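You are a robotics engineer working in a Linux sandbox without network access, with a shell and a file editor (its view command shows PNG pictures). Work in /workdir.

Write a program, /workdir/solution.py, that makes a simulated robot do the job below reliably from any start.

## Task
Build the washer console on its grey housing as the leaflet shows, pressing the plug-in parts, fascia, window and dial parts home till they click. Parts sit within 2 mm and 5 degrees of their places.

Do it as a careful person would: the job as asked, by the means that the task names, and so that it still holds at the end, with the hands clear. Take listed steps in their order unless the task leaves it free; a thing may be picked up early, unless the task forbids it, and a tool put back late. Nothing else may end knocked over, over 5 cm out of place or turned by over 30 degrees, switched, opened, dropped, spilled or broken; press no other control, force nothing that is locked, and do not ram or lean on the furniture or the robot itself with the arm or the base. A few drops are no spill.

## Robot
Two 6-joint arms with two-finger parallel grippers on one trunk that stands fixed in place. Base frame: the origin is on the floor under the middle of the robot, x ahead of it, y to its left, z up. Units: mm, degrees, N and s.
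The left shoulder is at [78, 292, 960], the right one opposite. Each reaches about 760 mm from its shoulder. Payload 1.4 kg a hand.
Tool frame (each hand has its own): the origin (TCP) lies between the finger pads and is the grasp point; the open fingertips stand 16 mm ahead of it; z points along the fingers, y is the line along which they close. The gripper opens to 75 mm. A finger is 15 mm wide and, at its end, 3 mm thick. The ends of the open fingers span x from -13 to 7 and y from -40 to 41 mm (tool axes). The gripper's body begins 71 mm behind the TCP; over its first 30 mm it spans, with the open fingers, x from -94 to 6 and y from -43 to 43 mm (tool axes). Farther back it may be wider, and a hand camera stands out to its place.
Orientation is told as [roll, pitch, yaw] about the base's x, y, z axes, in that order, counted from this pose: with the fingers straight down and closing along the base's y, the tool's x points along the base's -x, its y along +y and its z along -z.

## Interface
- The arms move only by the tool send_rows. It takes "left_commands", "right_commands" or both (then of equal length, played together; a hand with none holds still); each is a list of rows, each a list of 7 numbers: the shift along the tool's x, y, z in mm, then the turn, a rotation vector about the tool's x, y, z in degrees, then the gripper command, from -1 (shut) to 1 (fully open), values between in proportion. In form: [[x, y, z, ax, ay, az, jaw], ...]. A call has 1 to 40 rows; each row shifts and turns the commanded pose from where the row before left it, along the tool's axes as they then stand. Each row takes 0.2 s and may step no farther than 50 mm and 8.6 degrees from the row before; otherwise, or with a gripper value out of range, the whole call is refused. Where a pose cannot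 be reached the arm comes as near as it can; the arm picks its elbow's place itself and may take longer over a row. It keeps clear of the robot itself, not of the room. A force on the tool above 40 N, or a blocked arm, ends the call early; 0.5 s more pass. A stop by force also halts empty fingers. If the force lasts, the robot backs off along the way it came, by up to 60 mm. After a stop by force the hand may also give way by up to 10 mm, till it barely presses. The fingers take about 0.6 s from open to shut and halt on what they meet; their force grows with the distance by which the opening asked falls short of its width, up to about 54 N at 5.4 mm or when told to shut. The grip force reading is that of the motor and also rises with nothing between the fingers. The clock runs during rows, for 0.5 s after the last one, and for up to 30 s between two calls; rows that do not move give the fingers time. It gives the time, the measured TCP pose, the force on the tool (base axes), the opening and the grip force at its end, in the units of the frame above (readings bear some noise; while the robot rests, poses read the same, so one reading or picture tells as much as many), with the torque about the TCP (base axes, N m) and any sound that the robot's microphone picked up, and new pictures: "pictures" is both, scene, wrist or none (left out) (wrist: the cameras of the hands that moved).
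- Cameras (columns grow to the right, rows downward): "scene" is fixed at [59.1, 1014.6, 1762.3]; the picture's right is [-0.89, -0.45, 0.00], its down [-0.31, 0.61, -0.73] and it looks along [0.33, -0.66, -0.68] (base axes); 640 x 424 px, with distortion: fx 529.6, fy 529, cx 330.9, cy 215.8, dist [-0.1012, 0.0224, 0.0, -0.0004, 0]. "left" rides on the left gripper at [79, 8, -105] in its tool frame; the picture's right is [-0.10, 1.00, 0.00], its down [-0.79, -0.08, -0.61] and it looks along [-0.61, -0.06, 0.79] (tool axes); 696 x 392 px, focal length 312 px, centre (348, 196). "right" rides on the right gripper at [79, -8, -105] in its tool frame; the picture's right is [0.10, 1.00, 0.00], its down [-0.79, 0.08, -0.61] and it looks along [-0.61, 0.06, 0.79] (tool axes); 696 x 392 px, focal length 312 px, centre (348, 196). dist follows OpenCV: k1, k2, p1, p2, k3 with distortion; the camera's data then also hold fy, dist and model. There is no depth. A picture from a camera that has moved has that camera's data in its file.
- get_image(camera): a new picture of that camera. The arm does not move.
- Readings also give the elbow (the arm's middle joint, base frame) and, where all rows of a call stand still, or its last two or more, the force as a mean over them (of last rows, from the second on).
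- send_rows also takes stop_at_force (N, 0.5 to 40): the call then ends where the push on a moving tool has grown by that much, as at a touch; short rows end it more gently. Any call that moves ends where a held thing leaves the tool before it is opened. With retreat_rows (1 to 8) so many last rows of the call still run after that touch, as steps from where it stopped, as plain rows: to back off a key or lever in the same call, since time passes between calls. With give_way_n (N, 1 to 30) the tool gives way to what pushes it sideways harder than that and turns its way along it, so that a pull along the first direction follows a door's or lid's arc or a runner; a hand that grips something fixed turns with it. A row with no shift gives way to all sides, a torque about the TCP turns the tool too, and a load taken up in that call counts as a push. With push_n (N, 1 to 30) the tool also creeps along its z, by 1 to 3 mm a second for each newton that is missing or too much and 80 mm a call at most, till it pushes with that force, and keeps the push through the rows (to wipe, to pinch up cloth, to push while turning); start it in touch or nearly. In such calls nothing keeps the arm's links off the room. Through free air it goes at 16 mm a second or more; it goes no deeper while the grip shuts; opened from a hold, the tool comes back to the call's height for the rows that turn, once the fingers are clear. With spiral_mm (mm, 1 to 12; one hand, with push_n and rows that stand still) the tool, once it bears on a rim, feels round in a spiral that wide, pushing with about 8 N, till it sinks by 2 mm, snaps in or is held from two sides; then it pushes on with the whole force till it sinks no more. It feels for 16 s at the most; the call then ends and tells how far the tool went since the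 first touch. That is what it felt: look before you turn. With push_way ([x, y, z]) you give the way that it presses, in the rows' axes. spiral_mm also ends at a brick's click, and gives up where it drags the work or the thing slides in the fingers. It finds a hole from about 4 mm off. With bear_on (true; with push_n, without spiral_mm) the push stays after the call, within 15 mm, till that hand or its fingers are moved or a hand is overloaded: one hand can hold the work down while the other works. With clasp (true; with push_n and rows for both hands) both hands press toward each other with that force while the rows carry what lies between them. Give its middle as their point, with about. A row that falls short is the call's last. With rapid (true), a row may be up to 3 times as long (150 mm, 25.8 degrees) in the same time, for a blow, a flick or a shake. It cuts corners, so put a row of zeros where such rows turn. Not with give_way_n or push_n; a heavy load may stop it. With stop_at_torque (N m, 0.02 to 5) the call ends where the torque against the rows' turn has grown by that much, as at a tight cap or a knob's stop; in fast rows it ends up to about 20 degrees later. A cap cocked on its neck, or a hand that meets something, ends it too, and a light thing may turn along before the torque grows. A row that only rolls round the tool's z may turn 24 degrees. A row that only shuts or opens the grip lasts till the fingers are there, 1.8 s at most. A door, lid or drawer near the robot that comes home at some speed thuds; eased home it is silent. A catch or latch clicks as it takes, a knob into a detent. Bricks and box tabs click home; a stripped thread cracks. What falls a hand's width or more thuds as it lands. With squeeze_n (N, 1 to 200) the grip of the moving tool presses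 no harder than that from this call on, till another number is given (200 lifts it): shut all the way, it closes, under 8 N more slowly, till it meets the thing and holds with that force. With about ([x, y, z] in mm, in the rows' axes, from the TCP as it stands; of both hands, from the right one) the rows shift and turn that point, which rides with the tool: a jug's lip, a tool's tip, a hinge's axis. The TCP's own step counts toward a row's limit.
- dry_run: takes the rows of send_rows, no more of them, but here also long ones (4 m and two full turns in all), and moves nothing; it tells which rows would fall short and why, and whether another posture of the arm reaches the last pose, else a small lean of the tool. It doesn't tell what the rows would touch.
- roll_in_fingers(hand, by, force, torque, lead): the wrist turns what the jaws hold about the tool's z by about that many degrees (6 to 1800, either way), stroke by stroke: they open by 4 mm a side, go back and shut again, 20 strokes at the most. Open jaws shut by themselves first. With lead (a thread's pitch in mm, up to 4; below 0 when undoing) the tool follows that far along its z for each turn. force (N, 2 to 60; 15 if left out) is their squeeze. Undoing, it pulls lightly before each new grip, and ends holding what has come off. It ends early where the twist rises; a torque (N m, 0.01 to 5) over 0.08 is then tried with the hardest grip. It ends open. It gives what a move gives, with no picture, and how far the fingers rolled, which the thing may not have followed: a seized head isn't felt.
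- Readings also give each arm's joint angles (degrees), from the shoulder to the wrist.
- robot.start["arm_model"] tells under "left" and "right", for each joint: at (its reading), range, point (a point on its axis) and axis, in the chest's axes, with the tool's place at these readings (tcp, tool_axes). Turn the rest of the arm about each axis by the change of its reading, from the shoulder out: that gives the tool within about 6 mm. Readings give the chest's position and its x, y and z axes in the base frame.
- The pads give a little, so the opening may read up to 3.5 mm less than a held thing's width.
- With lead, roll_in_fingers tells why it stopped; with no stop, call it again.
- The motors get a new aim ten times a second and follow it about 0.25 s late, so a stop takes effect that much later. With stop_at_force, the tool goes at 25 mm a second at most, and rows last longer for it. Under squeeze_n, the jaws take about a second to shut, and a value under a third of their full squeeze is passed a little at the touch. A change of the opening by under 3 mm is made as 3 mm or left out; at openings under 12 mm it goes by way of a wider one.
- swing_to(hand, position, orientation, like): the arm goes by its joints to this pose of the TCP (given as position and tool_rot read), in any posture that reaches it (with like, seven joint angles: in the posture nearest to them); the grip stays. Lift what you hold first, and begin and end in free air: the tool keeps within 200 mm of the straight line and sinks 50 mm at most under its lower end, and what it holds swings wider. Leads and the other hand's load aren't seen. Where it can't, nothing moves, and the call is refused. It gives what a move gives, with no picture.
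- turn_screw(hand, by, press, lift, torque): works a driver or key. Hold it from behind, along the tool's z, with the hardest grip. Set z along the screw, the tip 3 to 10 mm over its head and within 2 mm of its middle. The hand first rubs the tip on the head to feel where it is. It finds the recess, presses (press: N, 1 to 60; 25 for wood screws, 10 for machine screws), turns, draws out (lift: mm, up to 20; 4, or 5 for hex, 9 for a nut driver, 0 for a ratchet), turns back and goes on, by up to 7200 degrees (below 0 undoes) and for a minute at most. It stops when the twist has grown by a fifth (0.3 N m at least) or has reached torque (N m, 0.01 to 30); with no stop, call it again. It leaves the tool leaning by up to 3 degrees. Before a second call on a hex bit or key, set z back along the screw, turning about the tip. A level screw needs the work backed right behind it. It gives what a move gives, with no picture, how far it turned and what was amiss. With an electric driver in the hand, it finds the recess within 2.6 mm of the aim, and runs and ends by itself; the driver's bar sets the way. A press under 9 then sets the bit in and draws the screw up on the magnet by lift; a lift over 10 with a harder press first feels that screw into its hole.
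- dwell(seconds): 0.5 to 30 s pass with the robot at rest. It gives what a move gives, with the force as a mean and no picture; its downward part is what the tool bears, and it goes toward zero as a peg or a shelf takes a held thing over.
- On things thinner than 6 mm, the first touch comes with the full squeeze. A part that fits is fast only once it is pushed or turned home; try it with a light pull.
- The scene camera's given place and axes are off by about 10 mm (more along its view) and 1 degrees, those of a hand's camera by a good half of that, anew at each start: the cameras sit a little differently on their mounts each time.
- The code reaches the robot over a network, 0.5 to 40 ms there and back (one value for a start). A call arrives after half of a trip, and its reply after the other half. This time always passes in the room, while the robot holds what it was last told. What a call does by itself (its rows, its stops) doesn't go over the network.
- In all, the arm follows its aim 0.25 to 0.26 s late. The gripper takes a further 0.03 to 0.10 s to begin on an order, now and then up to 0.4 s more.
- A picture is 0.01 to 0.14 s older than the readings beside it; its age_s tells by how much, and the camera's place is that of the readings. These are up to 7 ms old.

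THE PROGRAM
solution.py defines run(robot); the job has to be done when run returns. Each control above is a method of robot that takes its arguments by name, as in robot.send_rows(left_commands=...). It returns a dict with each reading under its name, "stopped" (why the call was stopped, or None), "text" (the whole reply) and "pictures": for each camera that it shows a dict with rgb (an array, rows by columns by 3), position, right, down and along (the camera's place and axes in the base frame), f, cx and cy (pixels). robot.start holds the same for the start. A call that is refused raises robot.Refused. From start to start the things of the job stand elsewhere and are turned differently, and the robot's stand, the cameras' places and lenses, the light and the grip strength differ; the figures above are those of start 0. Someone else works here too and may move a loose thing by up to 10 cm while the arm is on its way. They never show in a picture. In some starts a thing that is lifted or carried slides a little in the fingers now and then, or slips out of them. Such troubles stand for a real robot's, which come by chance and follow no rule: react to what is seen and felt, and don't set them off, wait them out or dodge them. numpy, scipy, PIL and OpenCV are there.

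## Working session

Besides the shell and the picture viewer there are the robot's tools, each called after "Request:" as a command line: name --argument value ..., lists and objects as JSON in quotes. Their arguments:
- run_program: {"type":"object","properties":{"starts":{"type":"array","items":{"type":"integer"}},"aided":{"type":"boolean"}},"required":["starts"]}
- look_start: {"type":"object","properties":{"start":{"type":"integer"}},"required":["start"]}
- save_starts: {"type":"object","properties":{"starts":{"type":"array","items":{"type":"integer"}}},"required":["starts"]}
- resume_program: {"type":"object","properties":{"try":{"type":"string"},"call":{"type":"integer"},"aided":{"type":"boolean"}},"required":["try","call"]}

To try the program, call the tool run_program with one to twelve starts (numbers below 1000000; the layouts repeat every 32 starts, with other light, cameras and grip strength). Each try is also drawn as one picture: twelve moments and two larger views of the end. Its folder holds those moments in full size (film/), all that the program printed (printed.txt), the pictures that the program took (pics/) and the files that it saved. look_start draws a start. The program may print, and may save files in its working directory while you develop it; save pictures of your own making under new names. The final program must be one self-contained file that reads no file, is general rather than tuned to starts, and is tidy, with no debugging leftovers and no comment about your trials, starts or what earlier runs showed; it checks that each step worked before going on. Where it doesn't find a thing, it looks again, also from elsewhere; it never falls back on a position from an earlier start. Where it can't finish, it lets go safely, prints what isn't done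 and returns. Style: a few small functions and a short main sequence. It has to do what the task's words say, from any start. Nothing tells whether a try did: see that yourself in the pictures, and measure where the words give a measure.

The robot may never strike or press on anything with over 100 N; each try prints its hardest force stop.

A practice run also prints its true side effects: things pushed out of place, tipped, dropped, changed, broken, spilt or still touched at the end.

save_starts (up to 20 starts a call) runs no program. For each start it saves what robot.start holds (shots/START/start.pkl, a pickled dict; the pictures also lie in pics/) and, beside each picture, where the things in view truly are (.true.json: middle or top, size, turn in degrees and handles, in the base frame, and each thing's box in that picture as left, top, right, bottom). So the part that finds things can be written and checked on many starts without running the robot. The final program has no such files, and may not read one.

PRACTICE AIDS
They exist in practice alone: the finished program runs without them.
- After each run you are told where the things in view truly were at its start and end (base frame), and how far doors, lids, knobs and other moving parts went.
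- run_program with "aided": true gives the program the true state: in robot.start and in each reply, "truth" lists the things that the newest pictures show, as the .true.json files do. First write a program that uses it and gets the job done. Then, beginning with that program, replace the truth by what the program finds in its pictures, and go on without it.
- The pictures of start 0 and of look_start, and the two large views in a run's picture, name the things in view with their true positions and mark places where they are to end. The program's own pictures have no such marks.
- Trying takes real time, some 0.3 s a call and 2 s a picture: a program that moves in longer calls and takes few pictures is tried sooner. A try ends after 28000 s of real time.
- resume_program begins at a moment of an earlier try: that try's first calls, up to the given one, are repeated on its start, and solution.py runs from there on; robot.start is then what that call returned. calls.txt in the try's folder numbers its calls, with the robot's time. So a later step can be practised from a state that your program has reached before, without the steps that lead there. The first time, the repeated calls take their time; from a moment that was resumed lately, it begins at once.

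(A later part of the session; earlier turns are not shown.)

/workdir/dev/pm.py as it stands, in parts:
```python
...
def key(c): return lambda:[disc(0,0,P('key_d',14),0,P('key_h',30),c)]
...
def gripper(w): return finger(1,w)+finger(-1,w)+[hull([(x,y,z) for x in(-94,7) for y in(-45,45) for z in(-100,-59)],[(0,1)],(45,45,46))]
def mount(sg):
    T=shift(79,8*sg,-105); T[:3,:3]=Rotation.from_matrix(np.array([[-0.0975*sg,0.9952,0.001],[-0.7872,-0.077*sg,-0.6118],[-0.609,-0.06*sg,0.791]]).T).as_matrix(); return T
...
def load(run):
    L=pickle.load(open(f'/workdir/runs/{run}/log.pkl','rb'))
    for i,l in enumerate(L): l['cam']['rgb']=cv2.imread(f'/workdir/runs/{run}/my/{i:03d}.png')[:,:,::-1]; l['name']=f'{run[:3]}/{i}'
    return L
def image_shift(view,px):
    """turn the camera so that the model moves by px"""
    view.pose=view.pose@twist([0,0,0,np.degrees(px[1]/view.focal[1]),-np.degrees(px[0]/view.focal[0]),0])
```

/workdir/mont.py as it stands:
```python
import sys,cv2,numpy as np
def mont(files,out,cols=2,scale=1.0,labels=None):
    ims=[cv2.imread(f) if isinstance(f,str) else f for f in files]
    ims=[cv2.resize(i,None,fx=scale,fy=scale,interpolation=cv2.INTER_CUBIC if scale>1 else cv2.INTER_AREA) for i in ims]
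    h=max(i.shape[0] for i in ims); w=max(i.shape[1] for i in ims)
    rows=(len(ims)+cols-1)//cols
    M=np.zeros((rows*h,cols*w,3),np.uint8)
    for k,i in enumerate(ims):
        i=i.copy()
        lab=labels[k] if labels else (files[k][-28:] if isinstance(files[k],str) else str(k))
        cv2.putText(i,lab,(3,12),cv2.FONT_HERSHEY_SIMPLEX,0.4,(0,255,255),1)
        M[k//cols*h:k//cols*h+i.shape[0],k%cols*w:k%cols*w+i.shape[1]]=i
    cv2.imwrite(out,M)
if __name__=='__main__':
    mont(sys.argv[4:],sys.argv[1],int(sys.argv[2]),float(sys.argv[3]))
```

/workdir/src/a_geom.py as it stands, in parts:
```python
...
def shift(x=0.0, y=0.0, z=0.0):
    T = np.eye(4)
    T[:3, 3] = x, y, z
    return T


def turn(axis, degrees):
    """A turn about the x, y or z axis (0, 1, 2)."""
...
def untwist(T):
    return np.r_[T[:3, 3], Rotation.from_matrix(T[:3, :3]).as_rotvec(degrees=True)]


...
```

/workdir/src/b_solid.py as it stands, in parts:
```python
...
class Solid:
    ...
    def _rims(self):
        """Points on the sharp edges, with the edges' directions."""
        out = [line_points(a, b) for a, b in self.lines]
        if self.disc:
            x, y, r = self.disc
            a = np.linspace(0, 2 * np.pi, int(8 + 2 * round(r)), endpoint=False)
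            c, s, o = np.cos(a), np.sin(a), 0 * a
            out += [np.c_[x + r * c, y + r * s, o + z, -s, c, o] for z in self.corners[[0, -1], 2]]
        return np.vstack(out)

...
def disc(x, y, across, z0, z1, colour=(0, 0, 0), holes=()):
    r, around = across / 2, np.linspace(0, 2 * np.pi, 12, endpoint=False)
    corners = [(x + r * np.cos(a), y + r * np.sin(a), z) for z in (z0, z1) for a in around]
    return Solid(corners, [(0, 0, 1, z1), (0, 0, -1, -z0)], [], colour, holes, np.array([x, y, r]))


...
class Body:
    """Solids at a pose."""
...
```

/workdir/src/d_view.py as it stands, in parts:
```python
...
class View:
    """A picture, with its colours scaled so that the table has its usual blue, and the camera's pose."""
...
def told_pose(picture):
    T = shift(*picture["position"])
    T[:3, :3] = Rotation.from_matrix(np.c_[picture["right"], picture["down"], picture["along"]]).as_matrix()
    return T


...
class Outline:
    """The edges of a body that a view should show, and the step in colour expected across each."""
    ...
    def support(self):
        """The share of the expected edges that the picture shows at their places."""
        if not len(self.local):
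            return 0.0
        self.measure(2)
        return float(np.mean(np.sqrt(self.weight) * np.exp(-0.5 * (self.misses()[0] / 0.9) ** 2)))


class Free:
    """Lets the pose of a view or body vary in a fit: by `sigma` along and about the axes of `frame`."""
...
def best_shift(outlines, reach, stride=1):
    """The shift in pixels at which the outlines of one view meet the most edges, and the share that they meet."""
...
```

```bash
cd /workdir; cat dev/pm.py dev/ffit.py; cat exp/kin.py exp/base.py
```

```text
# parametric models for fitting dimensions (development only)
import pickle,os,sys
BLUE_TOP=None
for f in ('a_geom','b_solid','d_view'): exec(open(f'/workdir/src/{f}.py').read())
BLUE_TOP=np.array([103.,120,139])
np.set_printoptions(precision=2,suppress=True,linewidth=170)
PAR=pickle.load(open('/workdir/dev/par.pkl','rb')) if os.path.exists('/workdir/dev/par.pkl') else {}
USED=[]
def P(n,d):
    if n not in USED: USED.append(n)
    return PAR.setdefault(n,float(d))
BLACK=(58,58,60); GREY=(160,164,165); GREEN=(72,140,92); WHITE=(222,226,230); BRASS=(190,160,75); PINK=(225,175,178)
def board():
    t=P('b_t',1.6); ky=P('b_ky',-11.7); kx=P('b_kx',-63); kp=P('b_kp',20.8); sy=P('b_sy',12.2); sh=t+P('b_sh',5)
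    def sock(x,y,l,w,il,iw,h): return box(x,y,l,w,t,h,BLACK,[box(x,y,il,iw,t,h)])
    def ring(x,y,d,i,h): return disc(x,y,d,t,h,BLACK,[disc(x,y,i,t,h)])
    S=[box(0,0,P('b_l',281),P('b_w',47),0,t,GREEN,[disc(P('b_hx',79),P('b_hy',15.7),P('b_hd',5.5),0,t)])]
    S+=[disc(kx+(i-2.5)*kp,ky,P('b_swd',8),t,t+P('b_swh',3),(75,75,76)) for i in range(6)]
    S+=[disc(kx+s*P('b_pin',67.7),ky,P('b_pind',4),t,t+P('b_pinh',16),(200,198,185)) for s in(-1,1)]
    S+=[sock(x,sy,P('b_rl',18.5),P('b_rw',12),P('b_ril',13),P('b_riw',7),sh) for x in (P('b_r1',-118.3),P('b_r2',-84.2))]
    S+=[sock(P('b_c',-51.2),sy,P('b_cl',18.5),P('b_cw',10),P('b_cil',13),P('b_ciw',5),sh),ring(P('b_z',-25),sy,P('b_zd',13),P('b_zi',7.5),sh)]
    S+=[sock(P('b_dx',45),P('b_dy',5.2),P('b_dl',31),P('b_dw',10),P('b_dil',26),P('b_diw',5),t+P('b_dh',14)),ring(P('b_ox',109.6),P('b_oy',-.3),P('b_od',26),P('b_oi',12.5),t+P('b_oh',6))]
    S+=[box(P('b_tx',5),P('b_ty',12.4),P('b_tl',21),P('b_tw',17.5),t,t+P('b_th',20),(70,100,160)),box(P('b_tx',5),P('b_ty',12.4),P('b_yl',12.5),P('b_yw',18),t,t+P('b_th',20)+.2,(215,180,85))]
    return S
def housing():
    t=P('h_t',3); h=P('h_h',11)
    S=[box(0,0,P('h_l',294),P('h_w',60),0,t,GREY),box(0,0,P('h_ol',287),P('h_ow',53),t,h,GREY,[box(0,0,P('h_il',282),P('h_iw',48),t,h)]),
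       disc(P('h_px',79),P('h_py',15.7),P('h_pd',4.5),t,P('h_ph',18),(200,75,65))]
    S+=[box(P(f'h_r{i}',x),0,P('h_rw',4),P('h_iw',48),t,P('h_rh',6),GREY) for i,x in enumerate((-132,-80,-20,45,100,132))]
    return S
def fascia():
    h=P('f_h',33); t=h-P('f_t',3)
    H=[disc(P('f_kx',-63)+(i-2.5)*P('f_kp',20.8),P('f_ky',-11.7),P('f_kd',15.5),t,h) for i in range(6)]+[disc(P('f_ox',109.6),P('f_oy',0),P('f_od',30),t,h),box(P('f_wx',45),P('f_wy',3),P('f_wl',50),P('f_ww',26),t,h)]
    return [box(0,0,P('f_l',294),P('f_w',60),0,h,WHITE,H+[box(0,0,288,54,0,t)])]
def frame():
    h=P('k_h',12)
    return [box(0,0,P('k_l',147),P('k_w',22),0,h,(205,200,170),[disc((i-2.5)*P('k_kp',20.8),0,P('k_kd',15),0,h) for i in range(6)]+[disc(s*P('k_pin',67.7),0,P('k_pd',5),0,h) for s in(-1,1)])]
def key(c): return lambda:[disc(0,0,P('key_d',14),0,P('key_h',30),c)]
def relay(): return [box(0,0,P('r_l',19),P('r_w',15),P('r_p',5),P('r_h',20),(215,110,55)),box(0,0,P('r_pl',12),P('r_pw',6),0,P('r_p',5),BRASS)]
def capac(): return [box(0,0,P('c_l',18),P('c_w',11),P('c_p',5),P('c_h',20),(205,180,65)),box(0,0,P('c_pl',12),P('c_pw',4),0,P('c_p',5),BRASS)]
def buzzer(): return [disc(0,0,P('z_d',14),P('z_p',5),P('z_h',16),(75,75,76)),disc(0,0,P('z_pd',7),0,P('z_p',5),BRASS)]
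def display(): return [box(0,0,P('d_l',50),P('d_w',24),P('d_p',6),P('d_h',16),(50,50,52)),box(0,P('d_py',0),P('d_pl',25),P('d_pw',4),0,P('d_p',6),BRASS)]
def rotor():
    c=(95,72,135); z=[0,P('o_z1',6),P('o_z2',17),P('o_z3',33),P('o_z4',44)]
    return [disc(0,0,P(f'o_d{i}',d),z[i],z[i+1],c) for i,d in enumerate((12,25,14,9))]
def lring(): return [disc(0,0,P('l_d',41),0,P('l_h',22),(70,170,160),[disc(0,0,P('l_i',26),0,P('l_h',22))])]
def knob(): return [disc(0,0,P('n_d',34),0,P('n_h',20),(200,203,203),[disc(0,0,P('n_i',22),P('n_z',15),P('n_h',20))])]
def bezel(): return [disc(0,0,P('e_d',46),P('e_z',4),P('e_h',9),(185,185,182),[disc(0,0,P('e_i',24),0,P('e_h',9))]),disc(0,0,P('e_sd',29),0,P('e_z',4),(120,120,120),[disc(0,0,P('e_i',24),0,P('e_h',9))])]
def bcap(): return [disc(0,0,P('p_d',28),P('p_z',4),P('p_h',8),(60,85,160)),disc(0,0,P('p_sd',21),0,P('p_z',4),(60,85,160))]
def finger(side,w):
    fx=P('g_x',6); dark=(45,45,46)
    lv=[(16,-P('g_heel',4),P('g_t0',1.8)),(P('g_z1',-8),-P('g_x1',25),P('g_t1',7.8)),(P('g_z2',-50),-P('g_x2',62),P('g_t2',25)),(-62,-94,P('g_t3',25))]
    S=[]
    for k,(a,b) in enumerate(zip(lv,lv[1:])):
        c=[(x,side*(w/2+y),z) for z,r,t in (a,b) for x,y in ((fx,0),(fx,t),(r,t*.5),(r,0))]
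        S.append(hull(c,[(1,5),(3,7),(0,4)]*(k<2)+[(0,1),(0,3)]*(k==0),dark))
    return S
def gripper(w): return finger(1,w)+finger(-1,w)+[hull([(x,y,z) for x in(-94,7) for y in(-45,45) for z in(-100,-59)],[(0,1)],(45,45,46))]
def mount(sg):
    T=shift(79,8*sg,-105); T[:3,:3]=Rotation.from_matrix(np.array([[-0.0975*sg,0.9952,0.001],[-0.7872,-0.077*sg,-0.6118],[-0.609,-0.06*sg,0.791]]).T).as_matrix(); return T
DOWN=np.diag([-1.,1,-1,1])
def tool(o,side):
    T=shift(*o[side+'_position']); T[:3,:3]=Rotation.from_euler('xyz',o[side+'_tool_rot'],degrees=True).as_matrix(); return T@DOWN
def draw(view,outs,s=2,g=0.7,bad=True):
    im=cv2.resize((255*(view.rgb.clip(0,255)/255)**g).astype(np.uint8)[:,:,::-1].copy(),None,fx=s,fy=s,interpolation=cv2.INTER_CUBIC)
    for o in outs:
        if not len(o.local): continue
        o.measure(2); m=o.misses()[0]; at=o.pixels()[0]
        for (x,y),w,e in zip((at+.5)*s-.5,o.weight,m):
            cv2.circle(im,(int(round(x*8)),int(round(y*8))),8,(0,255,0) if w>.2 and abs(e)<.8 else (0,0,255),-1,cv2.LINE_AA,3)
    return im
def shape_fit(items,frees,reach,prior=3.0,fixed=()):
    """items: (outline, model function)."""
    names=[];per={}
    for o,f in items:
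        if id(f) not in per:
            USED.clear(); f(); ns=[n for n in USED if n not in fixed]; var=[]
            for n in ns:
                PAR[n]+=1e-3; var.append(f()); PAR[n]-=1e-3
            per[id(f)]=(ns,var); names+=[n for n in ns if n not in names]
    nf=6*len(frees); N=nf+len(names); col={id(fr.owner):6*i for i,fr in enumerate(frees)}; byo={id(fr.owner):fr for fr in frees}
    pr=np.r_[np.concatenate([fr.sigma for fr in frees])**-2.,np.full(len(names),prior**-2)]
    H=np.diag(pr); g=pr*np.r_[np.concatenate([fr.value for fr in frees]),np.zeros(len(names))]; allm=[]
    for o,f in items:
        if len(o.local)<3: continue
        o.measure(reach); miss,pts,grad=o.misses(); eye=apply(inv(o.body.pose),o.view.pose[:3,3])
        base=np.vstack([s.edges(eye) for s in o.body.solids])
        idx=np.array([np.argmin(np.abs(base-np.r_[l,a]).sum(1)) for l,a in zip(o.local,o.along)])
        J=[];C=[]
        for own,sg in((o.body,1),(o.view,-1)):
            if id(own) in col: J.append(sg*byo[id(own)].jacobian(pts,grad)); C+=list(range(col[id(own)],col[id(own)]+6))
        for n,v in zip(*per[id(f)]):
            e=np.vstack([s.edges(eye) for s in v])
            if e.shape!=base.shape: continue
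            J.append(np.sum(((e-base)[idx,:3]@o.body.pose[:3,:3].T)*grad,1)[:,None]*1e3); C.append(nf+names.index(n))
        J=np.hstack(J); sc=reach/3; w=o.weight/(1+(miss/sc)**2)**2/(.5*max(1,sc))**2
        H[np.ix_(C,C)]+=J.T@(J*w[:,None]); g[C]+=J.T@(w*miss); allm.append(miss[o.weight>.3])
    st=np.linalg.solve(H,-g); sd=np.sqrt(np.diag(np.linalg.inv(H)))
    for i,fr in enumerate(frees): fr.nudge(st[6*i:6*i+6])
    for n,d in zip(names,st[nf:]): PAR[n]+=np.clip(d,-2,2)
    print('median miss',np.median(np.abs(np.concatenate(allm))).round(3),'max step',np.abs(st[nf:]).max().round(2))
    return dict(zip(names,sd[nf:]))
def save(): pickle.dump(PAR,open('/workdir/dev/par.pkl','wb'))
def load(run):
    L=pickle.load(open(f'/workdir/runs/{run}/log.pkl','rb'))
    for i,l in enumerate(L): l['cam']['rgb']=cv2.imread(f'/workdir/runs/{run}/my/{i:03d}.png')[:,:,::-1]; l['name']=f'{run[:3]}/{i}'
    return L
def image_shift(view,px):
    """turn the camera so that the model moves by px"""
    view.pose=view.pose@twist([0,0,0,np.degrees(px[1]/view.focal[1]),-np.degrees(px[0]/view.focal[0]),0])
exec(open('/workdir/dev/pm.py').read())
from mont import mont
# fingers: tool frame placed at a vertical pose high over the table
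T=shift(0,0,2000)@DOWN
groups=[]
L=load('009_start1')
groups+=[(-1,[(l['cam'],l['o']['right_grip_width']) for l in L[8:13]]),(1,[(l['cam'],l['o']['left_grip_width']) for l in L[14:19]])]
for s in range(0,32):
    d=pickle.load(open(f'/workdir/shots/{s}/start.pkl','rb'))
    for side,sg in(('left',1),('right',-1)): groups.append((sg,[(d['pictures'][side],d[side+'_grip_width'])]))
class Shared(View):
    pose=property(lambda s:s.m.pose,lambda s,v:setattr(s.m,'pose',v))
    def __init__(s,pic,m): s.m=m; p=m.pose; View.__init__(s,pic,p)
G=[]
for sg,pics in groups:
    m=Body([],T@mount(sg)); vs=[(Shared(p,m),(lambda w=w:gripper(w)[:6])) for p,w in pics]
    fr=Free(m,np.array([3,3,3,.4,.4,.4]),T@shift(79,8*sg,-105))
    o=Outline(vs[0][0],Body(vs[0][1](),T)); px,sc=best_shift([o],20)
    fr.nudge(np.r_[-(mount(sg)[:3,:2]@px)*110/312,0,0,0]); G.append((m,fr,vs,sg))
for it,reach in enumerate((8,8,6,5,4,3,2,2,2,2)):
    items=[]
    for m,fr,vs,sg in G:
        for v,f in vs:
            o=Outline(v,Body(f(),T)); items.append((o,f))
    # shared camera: let the jacobian go to the shared owner
    class Prox: pass
    frees=[g[1] for g in G]
    for (o,f) in items:
        v=o.view; m=v.m; m.__dict__.update({k:getattr(v,k) for k in('focal','centre','size')}); 
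    import types
    for o,f in items:
        o.real=o.view
    _id=id
    def id(x): return _id(x.m) if isinstance(x,Shared) else _id(x)
    sd=shape_fit(items,frees,reach,fixed=('g_x',)+(('g_heel','g_t0','g_z1','g_x1','g_t1','g_z2','g_x2','g_t2') if it<2 else ()))
    del id
print({n:(round(PAR[n],2),round(sd[n],2)) for n in sd})
V=np.array([g[1].value for g in G]); sgs=np.array([g[3] for g in G])
print(V[:4]); print(V[sgs>0].mean(0),V[sgs<0].mean(0),V.std(0)); save()
mont([draw(o.view,[o],2)[240:720,200:1250] for o,f in (items[0],items[9],items[12],items[15])],'/workdir/v/a.png',2,0.9)
import numpy as np
from scipy.spatial.transform import Rotation as Rot
def rx(a): c,s=np.cos(a),np.sin(a); return np.array([[1,0,0],[0,c,-s],[0,s,c]])
def ry(a): c,s=np.cos(a),np.sin(a); return np.array([[c,0,s],[0,1,0],[-s,0,c]])
def rz(a): c,s=np.cos(a),np.sin(a); return np.array([[c,-s,0],[s,c,0],[0,0,1]])
QLO=np.array([-148,-88,2,-88,2,-118.]); QHI=np.array([173,118,175,88,178,118.])
FORE=np.hypot(245,60); FANG=np.arctan2(60,245)
def fk(sg,q):
    q=np.radians(q); Ra=rz(-sg*q[0]); p=np.array([60,300*sg,960.])+Ra@[20,0,0]
    R=Ra@ry(q[1]); p=p+R@[0,0,264]
    R=R@ry(q[2]-np.pi/2); p=p+R@[245,0,60]
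    R=R@ry(q[3]-np.pi/2); p=p+R@[0,0,-74]
    R=R@rx(sg*(q[4]-np.pi/2))@rz(sg*q[5])@np.diag([-1.,1,-1])
    return p+R@[44,0,166.3],R
def ik(sg,p,R):
    P=p-R@[44,0,166.3]-[60,300*sg,960]
    az=np.arctan2(P[1],P[0]); M=rz(-az)@R@np.diag([-1.,1,-1])
    roll=np.arcsin(np.clip(-M[1,2],-1,1)); pitch=np.arctan2(M[0,2],M[2,2]); yaw=np.arctan2(M[1,0],M[1,1])
    r=np.hypot(P[0],P[1])-20+74*np.sin(pitch); h=P[2]+74*np.cos(pitch)
    d=np.hypot(r,h); c=(264**2+FORE**2-d*d)/(2*264*FORE)
    if abs(c)>1: return None
    inner=np.arccos(c); q1=np.arctan2(r,h)-np.arcsin(FORE*np.sin(inner)/d)
    q2=np.pi-inner+FANG
    q3=pitch-q1-q2+np.pi
    return np.degrees([-sg*az,q1,q2,q3,np.pi/2+sg*roll,sg*yaw])
def margin(q): return -99 if q is None else min((q-QLO).min(),(QHI-q).min())
import numpy as np, cv2, pickle, os, time
from scipy.spatial.transform import Rotation as Rot
R0=np.diag([-1.,1,-1])
def rpy(r,p,y): return Rot.from_euler('xyz',[r,p,y],degrees=True).as_matrix()@R0
def to_rpy(R): return Rot.from_matrix(R@R0).as_euler('xyz',degrees=True)
class Arm:
    def __init__(s,robot,side):
        s.r=robot; s.side=side; s.upd(robot.start); s.cp=s.p.copy(); s.cR=s.R.copy(); s.jaw=s.w/37.5-1
        s.jaw=min(1,s.jaw)
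    def upd(s,o):
        s.o=o; s.p=np.array(o[s.side+'_position'],float); s.R=rpy(*o[s.side+'_tool_rot']); s.w=o[s.side+'_grip_width']
        s.F=np.array(o[s.side+'_contact_force']); s.q=np.array(o[s.side+'_joint angles'])
    def rows(s,p,R,step=30,astep=7,jaw=None):
        if jaw is not None: s.jaw=jaw
        p=np.array(p,float)
        rv=Rot.from_matrix(s.cR.T@R).as_rotvec(degrees=True)
        n=int(max(1,np.ceil(np.linalg.norm(p-s.cp)/step),np.ceil(np.linalg.norm(rv)/astep)))
        d=(p-s.cp)/n; out=[]; dR=Rot.from_rotvec(rv/n,degrees=True).as_matrix()
        for i in range(n):
            out.append([*map(float,s.cR.T@d),*map(float,rv/n),float(s.jaw)]); s.cR=s.cR@dR; s.cp=s.cp+d
        return out
    def send(s,rows,pic='none',**k):
        while rows:
            part,rows=rows[:40],rows[40:]
            o=s.r.send_rows(**{s.side+'_commands':part},pictures=pic if not rows else 'none',**k); s.upd(o)
        return o
    def go(s,p,R,pic='none',step=30,jaw=None,still=0,**k):
        rows=s.rows(p,R,step=step,jaw=jaw)+[[0,0,0,0,0,0,float(s.jaw)]]*still
        o=s.send(rows,pic,**k)
        e=Rot.from_matrix(s.R@s.cR.T).as_rotvec(degrees=True)
        print(s.side,'go',np.round(p,1),np.round(to_rpy(R),1),'err',np.round(s.p-s.cp,1),np.round(e,1),'F',s.F,'w',s.w,'t',o['clock'],o['stopped'] or '')
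        return o
def lean(sg,p,a,yaw=0):
    az=np.arctan2(p[1]-300*sg,p[0]-60)
    return rz(az)@ry(-np.radians(a))@rpy(0,0,yaw)
def ok(sg,p,R):
    q=ik(sg,np.array(p,float),R); return margin(q)>2 and q[2]>22
LOG=[]
def snap(A,o,tag=''):
    c=dict(o['pictures'][A.side]); n=len(LOG); os.makedirs('my',exist_ok=True)
    cv2.imwrite(f'my/{n:03d}.png',c.pop('rgb')[:,:,::-1])
    LOG.append(dict(cam=c,side=A.side,tag=tag,o={k:v for k,v in o.items() if k!='pictures'},cp=A.cp.copy(),cR=A.cR.copy()))
    pickle.dump(LOG,open('log.pkl','wb'))
def look(A,sg,tgt,a,yaw,dist,tag,zmin=800,aim=(-0.45,0,0.89),roll=0):
    Rt=rz(np.radians(yaw))@rpy(roll,-a,0)
    d=Rt@np.array(aim)
    for dd in range(dist,dist+120,5):
        p=np.array(tgt)-d*dd-Rt@np.array([79,0,-105])
        low=min((p+Rt@np.array(v))[2] for v in [(0,45,16),(0,-45,16),(110,0,-105),(-94,45,-71),(-94,-45,-71)])
        if low>zmin and ok(sg,p,Rt): break
    else: print('skip',tag,a,yaw); return
    if np.linalg.norm(p-A.cp)>60:
        mid=A.cp+[0,0,max(0,860-A.cp[2])]
        if ok(sg,mid,A.cR): A.send(A.rows(mid,A.cR))
    o=A.go(p,Rt,'wrist',still=2); snap(A,o,tag)
    if 'out of reach' in o['text']: raise SystemExit('reach')
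def jpath(A,sg,p,R,zmin):
    q0=ik(sg,A.cp,A.cR); q1=ik(sg,np.array(p,float),R); n=int(np.abs(q1-q0).max()/6)+1; rows=[]
    poses=[fk(sg,q0+(q1-q0)*(i+1)/n) for i in range(n)]
    for i,(pp,RR) in enumerate(poses):
        low=min((pp+RR@np.array(v))[2] for v in [(0,45,16),(0,-45,16),(110,0,-105),(-94,45,-71),(-94,-45,-71)])
        if low<zmin and i<n-1:
            up=pp+[0,0,zmin-low]
            if ok(sg,up,RR): pp=up
        rows+=A.rows(pp,RR,step=45,astep=8.5)
    return rows
def look(A,sg,tgt,a,yaw,dist,tag,zmin=800,aim=(-0.45,0,0.89),roll=0):
    Rt=rz(np.radians(yaw))@rpy(roll,-a,0)
    d=Rt@np.array(aim)
    for dd in range(dist,dist+120,5):
        p=np.array(tgt)-d*dd-Rt@np.array([79,0,-105])
        low=min((p+Rt@np.array(v))[2] for v in [(0,45,16),(0,-45,16),(110,0,-105),(-94,45,-71),(-94,-45,-71)])
        if low>zmin and ok(sg,p,Rt): break
    else: print('skip',tag,a,yaw); return
    keep=A.cp.copy(),A.cR.copy()
    rows=jpath(A,sg,p,Rt,795)
    t0=time.time(); d=A.r.dry_run(**{A.side+'_commands':rows[:40]})
    if not LOG: print(d,time.time()-t0)
    if 'short by' in d['text']:
        print('dry',tag,a,yaw,d['text']); A.cp,A.cR=keep; return
    o=A.send(rows+[[0,0,0,0,0,0,A.jaw]]*2,'wrist'); snap(A,o,tag)
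    if 'out of reach' in o['text']: raise SystemExit(o['text'])
```

View /workdir/start0/pics/000_scene.png

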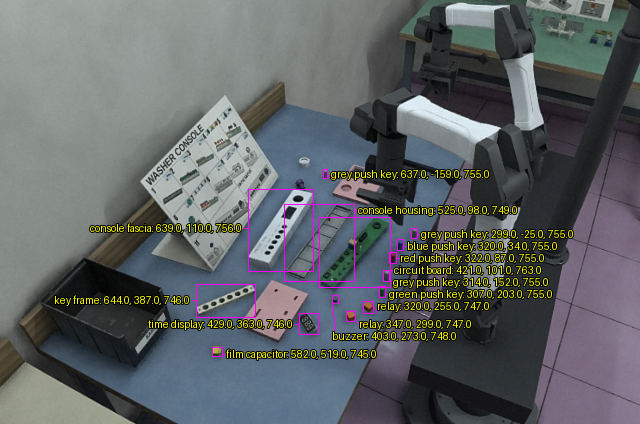

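```bash
cd /workdir; cat lst.py mont.py; python3 lst.py 1; python3 -c "
import json;print(json.dumps(json.load(open('shots/1/pics/000_scene.true.json')))[:1500])"; ls runs
```

```text
import json,sys,glob
def things(s):
    out={}
    for c in ['scene','left','right']:
        for t in json.load(open(f'shots/{s}/pics/000_{c}.true.json'))['things']:
            out[(t['name'],tuple(t['centre']))]=t
    return list(out.values())
if __name__=='__main__':
  for s in sys.argv[1:]:
    print('==',s)
    for t in things(s):
        print(' ',t['name'],t['centre'],t['size'],t['yaw'],t['tilt'],t['foot_top_z'],{k:v for k,v in t.items() if k not in('name','centre','size','yaw','tilt','foot_top_z','box')} or '')
import sys,cv2,numpy as np
def mont(files,out,cols=2,scale=1.0,labels=None):
    ims=[cv2.imread(f) if isinstance(f,str) else f for f in files]
    ims=[cv2.resize(i,None,fx=scale,fy=scale,interpolation=cv2.INTER_CUBIC if scale>1 else cv2.INTER_AREA) for i in ims]
    h=max(i.shape[0] for i in ims); w=max(i.shape[1] for i in ims)
    rows=(len(ims)+cols-1)//cols
    M=np.zeros((rows*h,cols*w,3),np.uint8)
    for k,i in enumerate(ims):
        i=i.copy()
        lab=labels[k] if labels else (files[k][-28:] if isinstance(files[k],str) else str(k))
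        cv2.putText(i,lab,(3,12),cv2.FONT_HERSHEY_SIMPLEX,0.4,(0,255,255),1)
        M[k//cols*h:k//cols*h+i.shape[0],k%cols*w:k%cols*w+i.shape[1]]=i
    cv2.imwrite(out,M)
if __name__=='__main__':
    mont(sys.argv[4:],sys.argv[1],int(sys.argv[2]),float(sys.argv[3]))
== 1
  console housing [410.0, 0.0, 749.0] [294.0, 60.0, 18.0] -90.0 0 [740.0, 758.0] 
  circuit board [315.0, 0.0, 763.0] [281.0, 47.0, 22.0] -90.0 0 [752.0, 774.0] 
  key frame [540.0, 266.0, 746.0] [147.0, 22.0, 12.0] -105.0 0 [740.0, 752.0] 
  red push key [243.0, -179.0, 755.0] [14.0, 14.0, 30.0] 113.0 0 [740.0, 770.0] 
  blue push key [218.0, -269.0, 755.0] [14.0, 14.0, 30.0] -95.0 0 [740.0, 770.0] 
  grey push key [586.0, 17.0, 755.0] [14.0, 14.0, 30.0] -54.0 0 [740.0, 770.0] 
  grey push key [207.0, 159.0, 755.0] [14.0, 14.0, 30.0] 65.0 0 [740.0, 770.0] 
  grey push key [255.0, 19.0, 755.0] [14.0, 14.0, 30.0] -30.0 0 [740.0, 770.0] 
  green push key [359.0, -21.0, 755.0] [14.0, 14.0, 30.0] 96.0 0 [740.0, 770.0] 
  light ring [534.0, -303.0, 751.0] [42.0, 40.0, 22.0] 24.0 0 [740.0, 762.0] 
  console fascia [490.0, -14.0, 756.0] [294.0, 60.0, 33.0] -89.0 0 [740.0, 773.0] 
  relay [611.0, 236.0, 747.0] [19.0, 15.0, 20.0] -3.0 90 [740.0, 755.0] 
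  relay [321.0, 203.0, 747.0] [19.0, 15.0, 20.0] -22.0 90 [740.0, 755.0] 
  film capacitor [207.0, 57.0, 745.0] [18.0, 11.0, 20.0] 56.0 90 [740.0, 751.0] 
  buzzer [588.0, 78.0, 748.0] [14.0, 14.0, 16.0] -117.0 0 [740.0, 756.0] 
  time display [502.0, 404.0, 746.0] [50.0, 24.0, 16.0] -48.0 22 [734.0, 757.0] 
{"time_s": 0.0, "things": [{"name": "console housing", "centre": [410.0, 0.0, 749.0], "size": [294.0, 60.0, 18.0], "yaw": -90.0, "tilt": 0, "foot_top_z": [740.0, 758.0], "box": [277, 161, 384, 254]}, {"name": "circuit board", "centre": [315.0, 0.0, 763.0], "size": [281.0, 47.0, 22.0], "yaw": -90.0, "tilt": 0, "foot_top_z": [752.0, 774.0], "box": [307, 189, 408, 279]}, {"name": "key frame", "centre": [540.0, 266.0, 746.0], "size": [147.0, 22.0, 12.0], "yaw": -105.0, "tilt": 0, "foot_top_z": [740.0, 752.0], "box": [181, 219, 243, 255]}, {"name": "red push key", "centre": [243.0, -179.0, 755.0], "size": [14.0, 14.0, 30.0], "yaw": 113.0, "tilt": 0, "foot_top_z": [740.0, 770.0], "box": [430, 202, 438, 211]}, {"name": "blue push key", "centre": [218.0, -269.0, 755.0], "size": [14.0, 14.0, 30.0], "yaw": -95.0, "tilt": 0, "foot_top_z": [740.0, 770.0], "box": [462, 186, 471, 195]}, {"name": "grey push key", "centre": [586.0, 17.0, 755.0], "size": [14.0, 14.0, 30.0], "yaw": -54.0, "tilt": 0, "foot_top_z": [740.0, 770.0], "box": [277, 154, 283, 164]}, {"name": "grey push key", "centre": [207.0, 159.0, 755.0], "size": [14.0, 14.0, 30.0], "yaw": 65.0, "tilt": 0, "foot_top_z": [740.0, 770.0], "box": [335, 309, 342, 316]}, {"name": "grey push key", "centre": [255.0, 19.0, 755.0], "size": [14.0, 14.0, 30.0], "yaw": -30.0, "tilt": 0, "foot_top_z": [740.0, 770.0], "box": [367, 251, 374, 260]}, {"name": "green push key", "centre": [359.0, -21.0, 755.0], "size": [14.0, 14.0, 30.0], "yaw":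 96.0, 
002_start1
004_start1
005_start1
006_start1
007_start1
008_start1
009_start1
010_start1
```

```bash
cd /workdir; sed -i 's#^from mont import mont#sys.path.insert(0,"/workdir"); from mont import mont#' dev/ffit.py; time python3 dev/ffit.py
```

```text
Traceback (most recent call last):
  File "/workdir/dev/ffit.py", line 18, in <module>
    o=Outline(vs[0][0],Body(vs[0][1](),T)); px,sc=best_shift([o],20)
                            ~~~~~~~~^^
  File "/workdir/dev/ffit.py", line 16, in <lambda>
    m=Body([],T@mount(sg)); vs=[(Shared(p,m),(lambda w=w:gripper(w)[:6])) for p,w in pics]
                                                         ~~~~~~~^^^
  File "<string>", line 58, in gripper
  File "<string>", line 56, in finger
  File "<string>", line 97, in hull
  File "<string>", line 13, in __init__
  File "<string>", line 23, in _rims
ValueError: need at least one array to concatenate

real	0m0.962s
user	0m0.776s
sys	0m0.235s
```

```bash
cd /workdir; sed -i 's#out = \[line_points(a, b) for a, b in self.lines\]#out = [np.zeros((0, 6))] + [line_points(a, b) for a, b in self.lines]#' src/b_solid.py; time python3 dev/ffit.py
```

```text
median miss 1.817 max step 0.0
median miss 1.034 max step 0.0
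median miss 0.88 max step 5.54
median miss 0.551 max step 4.38
median miss 0.377 max step 1.72
median miss 0.221 max step 0.43
median miss 0.188 max step 0.19
median miss 0.174 max step 0.13
median miss 0.171 max step 0.09
median miss 0.169 max step 0.06
{'g_heel': (np.float64(4.0), np.float64(3.0)), 'g_t0': (np.float64(2.88), np.float64(0.03)), 'g_z1': (np.float64(-10.72), np.float64(0.12)), 'g_x1': (np.float64(26.04), np.float64(0.14)), 'g_t1': (np.float64(7.57), np.float64(0.04)), 'g_z2': (np.float64(-55.88), np.float64(2.38)), 'g_x2': (np.float64(55.38), np.float64(1.55)), 'g_t2': (np.float64(26.27), np.float64(0.99)), 'g_t3': (np.float64(25.0), np.float64(3.0))}
[[ 0.51  1.77  2.17 -0.62 -0.16  0.09]
 [-2.5  -3.07 -5.13 -0.23  0.16 -0.12]
 [-2.99 -2.18 -4.31  0.32 -0.56 -0.22]
 [ 4.18  0.3  -2.22  0.12  0.06  0.11]]
[-0.04 -0.64  0.23  0.02  0.04  0.04] [ 2.21  0.18 -0.65 -0.16  0.09 -0.05] [4.08 3.1  3.81 0.26 0.3  0.2 ]
real	0m16.456s
user	0m16.749s
sys	0m0.966s
```

View /workdir/v/a.png

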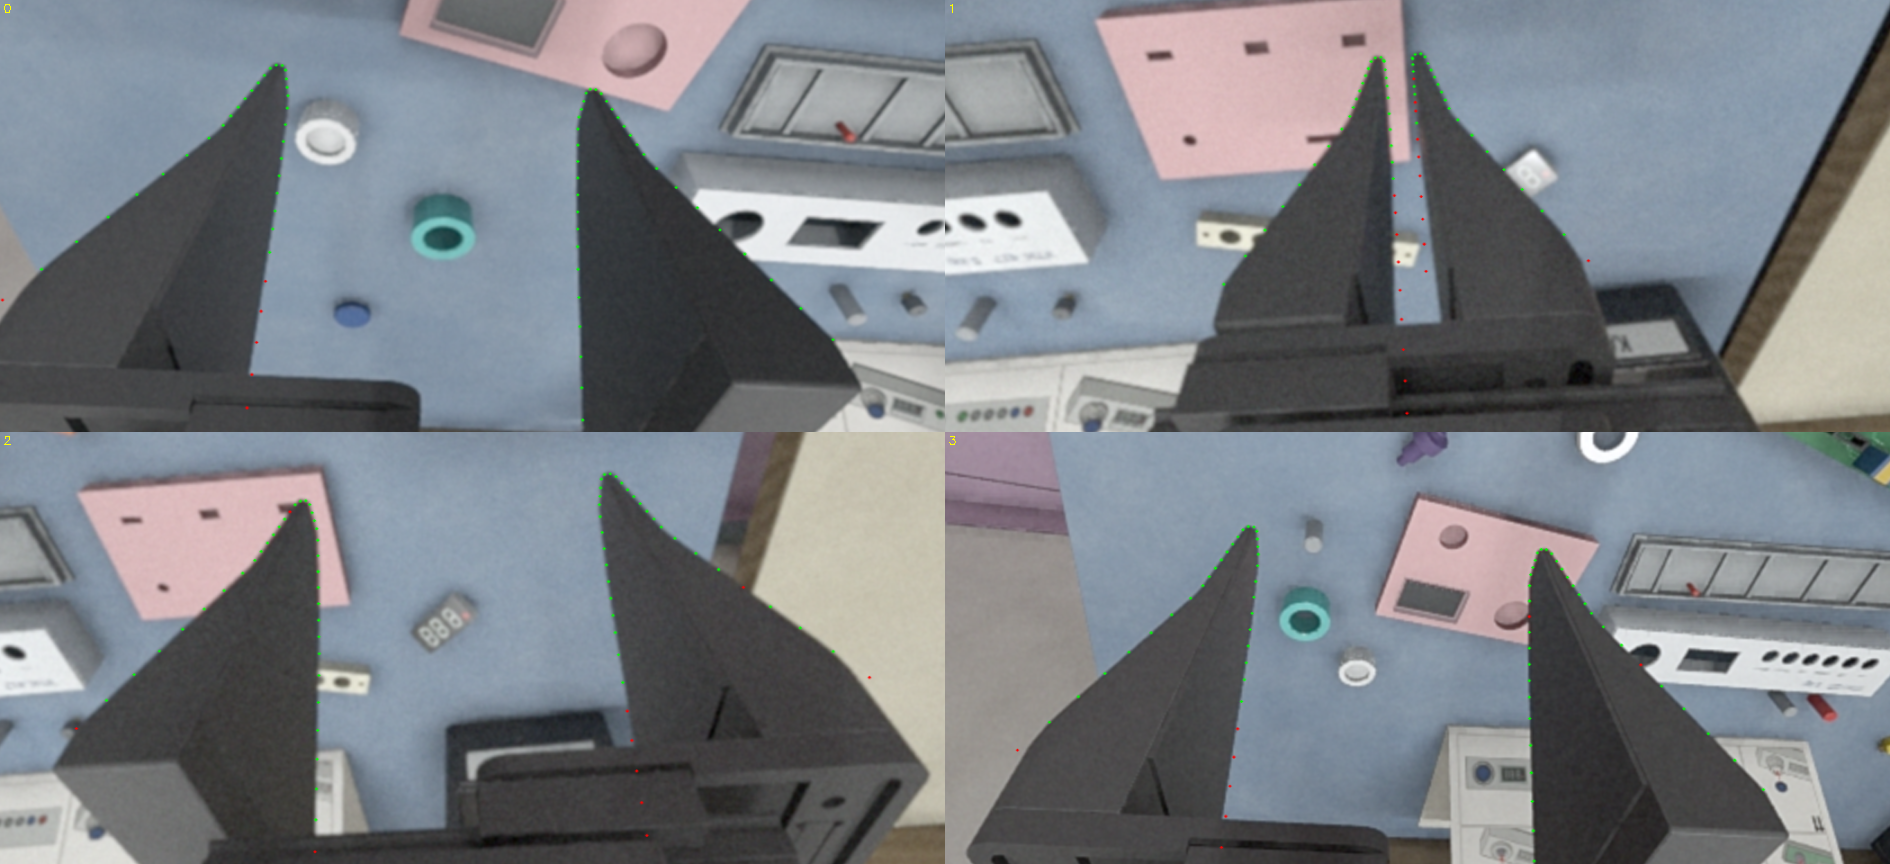

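```bash
cd /workdir; cat > dev/bfit.py <<'EOF'
exec(open('/workdir/dev/pm.py').read())
sys.path.insert(0,'/workdir'); from mont import mont
L=load('006_start1')+load('007_start1')+load('008_start1')
def at(x,y,z,yaw): return shift(x,y,z)@turn(2,yaw)
RED=(190,70,65); BLUE=(70,110,190); KG=(135,138,140); KGR=(85,170,100)
OB=[(board,at(315,0,752,-90)),(housing,at(410,0,740,-90)),(fascia,at(490,-14,740,-89)),(frame,at(540,266,740,-105)),
    (key(RED),at(243,-179,740,0)),(key(BLUE),at(218,-269,740,0)),(key(KG),at(586,17,740,0)),(key(KG),at(207,159,740,0)),(key(KG),at(255,19,740,0)),(key(KGR),at(359,-21,740,0)),
    (lring,at(534,-303,740,0)),(buzzer,at(588,78,740,0))]
B=[Body(f(),T) for f,T in OB]
VS=[]
for l in L:
    v=View(l['cam']); side=l['side']; sg=1 if side=='left' else -1
    v.riders=[Body(gripper(l['o'][side+'_grip_width']),inv(mount(sg))), Body([box(-40,0,130,100,-100,20)],inv(mount(sg)))][:1]
    outs=[Outline(v,b,[c for c in B if c is not b]) for b in B]
    n=sum(len(o.local) for o in outs)
    if n<20: print(l['name'],l['tag'],'few'); continue
    px,sc=best_shift(outs,48,2); image_shift(v,px)
    fr=Free(v,np.array([6,6,6,2,2,2.]))
    for rs in((8,6,5),(4,3,2,2)):
        outs=[o for o in [Outline(v,b,[c for c in B if c is not b]) for b in B] if len(o.local)]
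        fit(outs,[fr],rs)
    sup=sum(o.support()*len(o.local) for o in outs)/sum(len(o.local) for o in outs)
    print(l['name'],l['tag'],n,px,round(sc,2),round(sup,2),untwist(inv(told_pose(l['cam']))@v.pose))
    VS.append((l['name'],v.pose))
pickle.dump(dict(VS),open('dev/poses0.pkl','wb'))
EOF
time python3 dev/bfit.py
```

```text
Traceback (most recent call last):
  File "/workdir/dev/bfit.py", line 9, in <module>
    B=[Body(f(),T) for f,T in OB]
            ~^^
  File "<string>", line 17, in board
  File "<string>", line 92, in disc
  File "<string>", line 13, in __init__
  File "<string>", line 18, in _rims
ValueError: The truth value of an array with more than one element is ambiguous. Use a.any() or a.all()

real	0m1.179s
user	0m1.208s
sys	0m0.151s
```

```bash
cd /workdir; sed -i 's#holes, np.array(\[x, y, r\]))#holes, (x, y, r))#' src/b_solid.py; time python3 dev/bfit.py
```

```text
006/0 board 1629 [ -6. -12.] 0.31 0.42 [-8.2   3.43 -1.15 -1.06  3.29  0.21]
006/1 board 1436 [ -4. -12.] 0.32 0.39 [-8.57  2.05  0.45 -1.58  3.08  0.41]
006/2 board 1724 [-8. -6.] 0.43 0.5 [-6.91  4.4  -2.35 -0.16  3.03  0.26]
006/3 board 1508 [-4. -2.] 0.3 0.47 [-7.14  8.94 -4.37  2.23  2.42 -0.46]
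006/4 board 1849 [-4.  2.] 0.37 0.46 [-7.63  6.83 -4.    2.04  2.33 -0.4 ]
006/5 board 1186 [  2. -16.] 0.39 0.45 [-6.29  0.93  0.3  -2.52  1.75 -0.69]
006/6 board 1651 [ -4. -12.] 0.33 0.46 [-7.59  2.05  0.49 -1.53  3.26  0.19]
006/7 board 1357 [ -2. -12.] 0.33 0.42 [-9.11  1.32  1.3  -1.66  3.39  0.41]
006/8 board 1693 [-8. -8.] 0.47 0.48 [-6.62  2.69 -1.4  -0.67  3.14  0.39]
006/9 board 1220 [0. 0.] 0.27 0.43 [-7.51  8.69 -4.8   2.31  2.64 -0.28]
006/10 board 1335 [-4.  2.] 0.35 0.48 [-8.27  7.24 -4.1   2.04  2.64 -0.08]
006/11 board 1283 [  2. -14.] 0.4 0.42 [-3.79  0.59  0.86 -2.54  1.07 -0.74]
006/12 board 1335 [ -8. -12.] 0.41 0.45 [-7.06  1.3   0.8  -1.66  3.14  0.22]
006/13 board 1389 [-8. -8.] 0.44 0.48 [-6.44  1.43 -1.74 -0.9   2.9   0.52]
006/14 board 715 [2. 0.] 0.23 0.17 [-2.45 -5.89  1.88 -1.73  0.57 -0.55]
006/15 board 752 [  8. -12.] 0.3 0.22 [-9.49  8.56  7.77  0.16  1.36  0.27]
006/16 board 799 [ -2. -16.] 0.42 0.4 [-2.67  0.68  0.37 -2.48  0.93 -0.83]
006/17 hous 1604 [-2. -8.] 0.36 0.46 [-10.02   7.14  -2.94   0.73   3.07   0.39]
006/18 hous 1757 [-8. -4.] 0.36 0.51 [-8.17  5.32 -3.21  0.45  2.98  0.27]
006/19 hous 1199 [ 2. -6.] 0.25 0.39 [-6.93  8.14 -4.74  1.75  1.85 -0.86]
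006/20 hous 908 [  4. -14.] 0.34 0.52 [-5.92 -0.83 -0.82 -2.56  1.56 -0.85]
006/21 hous 1155 [-8. -4.] 0.35 0.42 [-7.7   2.55 -2.58 -0.27  3.13  0.32]
006/22 hous 1014 [-2. -6.] 0.36 0.43 [-7.14  2.48 -2.89 -0.36  2.82  0.4 ]
006/23 hous 961 [ 8. -4.] 0.25 0.35 [-8.69 10.05 -4.58  2.7   2.41 -0.45]
006/24 hous 1042 [ 0. -2.] 0.27 0.4 [-10.84   7.33  -4.03   1.44   2.62   0.2 ]
007/0 fascia 1261 [-4. -6.] 0.28 0.47 [-11.26   7.77  -3.09   1.06   3.04   0.25]
007/1 fascia 850 [-4. -4.] 0.35 0.5 [-9.77  5.34 -3.64  0.77  2.92  0.05]
007/2 fascia 1381 [ 2. -6.] 0.28 0.44 [-6.69 10.99 -3.62  2.65  1.28 -1.21]
007/3 fascia 1566 [ 4. -4.] 0.27 0.45 [-7.64  9.62 -2.04  2.83  1.01 -1.67]
007/4 fascia 636 [  4. -10.] 0.34 0.49 [-5.46 -1.59 -2.15 -2.36  1.36 -0.83]
007/5 fascia 766 [  0. -14.] 0.33 0.52 [-5.61  1.07 -3.06 -2.44  0.77 -1.83]
007/6 frame 529 [ 8. -8.] 0.52 0.55 [-11.57   7.81  -2.39   0.94   2.23  -0.01]
007/7 frame 449 [10. -4.] 0.5 0.62 [-11.31   6.99  -2.6    1.65   2.3   -0.48]
007/8 frame 384 [ 8. -6.] 0.35 0.5 [-3.03 13.29 -2.83  2.72  0.02 -2.22]
007/9 frame 1080 [4. 8.] 0.28 0.32 [ -3.92  -1.64 -18.08   1.8   -0.44  -1.01]
007/10 frame 294 [ 4. -6.] 0.51 0.55 [-1.93  0.1  -3.14 -1.18  0.31 -1.53]
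007/11 frame 254 [  4. -10.] 0.5 0.67 [-5.75  2.13 -4.41 -1.47  1.27 -0.93]
007/12 disp 255 [ 4. -6.] 0.41 0.32 [-2.78  1.15  1.61 -0.89 -0.07 -0.22]
007/13 disp 361 [ 2. -2.] 0.54 0.63 [-11.46   7.98  -2.87   1.99   1.99  -0.98]
007/14 disp 56 [  6. -20.] 0.8 0.37 [ 0.17  1.55  4.6  -3.16 -0.88 -0.22]
007/15 disp 62 [ 8. -4.] 0.82 0.67 [-1.83 -0.6  -1.76 -0.94 -0.26 -0.57]
007/16 disp 86 [ 14. -10.] 0.68 0.7 [-5.24  2.61 -4.09 -1.    0.93 -0.16]
007/17 relay 1074 [-12.  -4.] 0.33 0.51 [-8.39  8.43 -3.12  1.04  3.13  0.06]
007/18 relay 871 [-14.  -8.] 0.38 0.51 [-8.92  9.38 -2.36  0.62  3.4   0.15]
007/19 relay 1649 [-8. -2.] 0.4 0.49 [-7.71  5.16 -3.26  0.61  2.67  0.01]
008/0 relay 1051 [-10.  -4.] 0.34 0.5 [-8.29  8.93 -3.49  1.1   2.94  0.14]
008/1 relay 861 [-14.  -6.] 0.37 0.51 [-8.53  8.7  -2.26  0.49  3.33  0.19]
008/2 relay 821 [-2.  0.] 0.35 0.48 [-6.11  9.44 -5.34  2.38  1.55 -1.17]
008/3 relay 1383 [0. 6.] 0.39 0.52 [-5.95  7.58 -3.65  2.26  0.7  -1.72]
008/4 relay 238 [ -6. -18.] 0.57 0.64 [-7.19  0.62  0.23 -2.52  1.89 -0.58]
008/5 relay 349 [  2. -22.] 0.46 0.6 [-7.36  2.09 -0.42 -2.61  0.9  -1.3 ]
008/6 cap 726 [-10. -10.] 0.37 0.42 [-6.39  5.1  -0.93 -0.31  3.49  0.67]
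008/7 cap 407 [-10. -14.] 0.2 0.35 [-7.87  7.08 -0.05 -0.09  3.7   0.6 ]
008/8 buzz 168 [ 6. -2.] 0.34 0.37 [-1.6  -3.43  0.28 -1.78 -0.5  -1.37]
008/9 board 1202 [-10.  -4.] 0.53 0.47 [ 3.76 -2.17  2.61 -1.59  0.72 -0.46]
008/10 board 1166 [-8. -4.] 0.44 0.44 [ 5.93 -3.69  5.06 -2.27  0.27 -0.69]
008/11 board 1389 [ -2. -10.] 0.47 0.54 [ 1.67  0.97  3.72 -0.63 -0.43 -1.25]
008/12 board 1681 [-2. -4.] 0.46 0.54 [ 1.14  2.49  3.16 -0.1   0.13 -1.93]
008/13 board 670 [-12.   4.] 0.35 0.41 [-1.66 -6.07 -2.95 -1.26  2.26  0.52]
008/14 rotor 657 [-10.  -6.] 0.65 0.51 [ 3.49 -0.87  1.   -1.37  0.72 -0.39]
008/15 rotor 556 [-14.  -6.] 0.53 0.27 [-2.21 -3.91  3.64 -2.44  2.99 -0.5 ]
008/16 rotor 721 [ -4. -10.] 0.5 0.49 [ 0.19 -0.23  2.71 -1.35  0.06 -0.91]
008/17 rotor 1090 [ -4. -12.] 0.46 0.52 [ 0.27  1.47  3.18 -0.51  0.24 -1.82]
008/18 rotor 654 [-16.   2.] 0.26 0.46 [-0.12 -7.12 -1.8  -1.29  2.15  0.93]
008/19 hous 1380 [-6. -2.] 0.4 0.4 [ 8.03 -1.96  0.86 -1.64 -0.34 -1.09]
008/20 hous 1387 [-12.  -8.] 0.41 0.44 [ 2.99 -2.52  0.38 -2.09  0.74 -0.58]
008/21 hous 965 [ 0. -4.] 0.34 0.42 [ 1.16  4.26  2.21  0.27 -0.37 -1.36]
008/22 hous 1485 [-2.  0.] 0.36 0.46 [-1.54  2.54  1.89  0.12  0.52 -1.8 ]
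008/23 hous 618 [-12.   4.] 0.39 0.4 [-3.12 -2.94 -1.06 -0.6   2.73  0.83]
008/24 hous 872 [-10.   0.] 0.32 0.4 [-0.3  -3.35 -2.73 -0.25  1.93  1.33]
008/25 fascia 930 [-14.  -4.] 0.41 0.32 [ 1.96 -7.3   3.24 -3.07  1.36 -0.43]
008/26 fascia 749 [-10.  -4.] 0.48 0.57 [ 2.57 -2.52 -0.33 -2.03  0.56 -0.74]
008/27 fascia 866 [4. 0.] 0.3 0.42 [-1.91  2.81  3.78 -0.08  0.24 -1.39]
008/28 fascia 1307 [-4. -2.] 0.32 0.43 [-1.66  1.31  3.6  -0.15  0.63 -1.84]
008/29 fascia 352 [-12.   4.] 0.44 0.35 [-1.26  0.09 -1.68  0.49  2.46  1.16]
008/30 fascia 407 [-10.   0.] 0.39 0.41 [ 0.4  -2.49 -2.13 -0.43  1.71  1.5 ]
008/31 tray 736 [-16.  -6.] 0.48 0.31 [ 3.65 -1.05 12.3  -2.3   2.88 -0.65]
008/32 tray 455 [ 0. -4.] 0.43 0.45 [ 2.82 -1.7   3.06 -1.98  0.03 -0.61]
008/33 tray 846 [-10.  -6.] 0.46 0.55 [ 1.9  -1.13 -0.25 -1.97  0.76 -1.  ]
008/34 tray 346 [  0. -12.] 0.34 0.29 [-5.34 -0.84 -1.93 -1.77  1.02 -0.43]
008/35 tray 1333 [-4.  0.] 0.43 0.46 [-0.7   3.27  1.08  0.41  0.31 -1.94]
008/36 tray 64 [-14.  -4.] 0.75 0.7 [-2.14  1.79 -0.3  -0.05  2.33  0.46]
008/37 tray 94 [-12.  -4.] 0.77 0.75 [-0.73  1.48 -2.57 -0.07  1.64  0.86]
008/38 ring 313 [-10.  -4.] 0.45 0.46 [ 1.39  0.15  4.38 -0.89  1.27 -0.34]
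008/39 ring 362 [-10.  -6.] 0.54 0.55 [ 1.58  0.84  1.93 -1.1   1.04 -0.6 ]
008/40 ring 201 [ 2. -4.] 0.36 0.49 [-0.94  0.43  3.44 -0.36  0.25 -1.03]
008/41 ring 1296 [-4.  2.] 0.38 0.48 [-0.46  1.4   1.44  0.28  0.1  -2.2 ]
008/42 ring 121 [-10.   0.] 0.73 0.69 [-1.53 -0.68  3.09 -0.11  2.11  0.49]
008/43 ring 122 [-10.   0.] 0.54 0.47 [-0.67 -0.29 -0.4   0.04  1.9   0.52]
008/44 knob 258 [-10.  -4.] 0.6 0.56 [ 1.82 -0.04  3.84 -1.26  0.95 -0.6 ]
008/45 knob 347 [-8. -4.] 0.57 0.61 [ 1.83 -1.44  0.74 -1.82  0.68 -1.07]
008/46 knob 48 [-2.  4.] 0.64 0.68 [ 1.32  5.5  -1.3   0.81 -0.15 -1.02]
008/47 knob 83 [-14.   4.] 0.75 0.63 [ 1.25 -0.22  1.78  0.15  1.88 -0.42]
008/48 knob 112 [-16.  -2.] 0.7 0.64 [-0.38  0.56  2.39 -0.37  2.42  0.08]
008/49 bezel 178 [-6. -4.] 0.54 0.57 [-1.59  0.7  -1.9  -0.94  1.07 -0.53]
008/50 bcap 109 [-6. -2.] 0.8 0.68 [ 3.56 -0.12  2.73 -1.04  0.76 -1.26]
real	0m26.330s
user	0m25.984s
sys	0m1.003s
```

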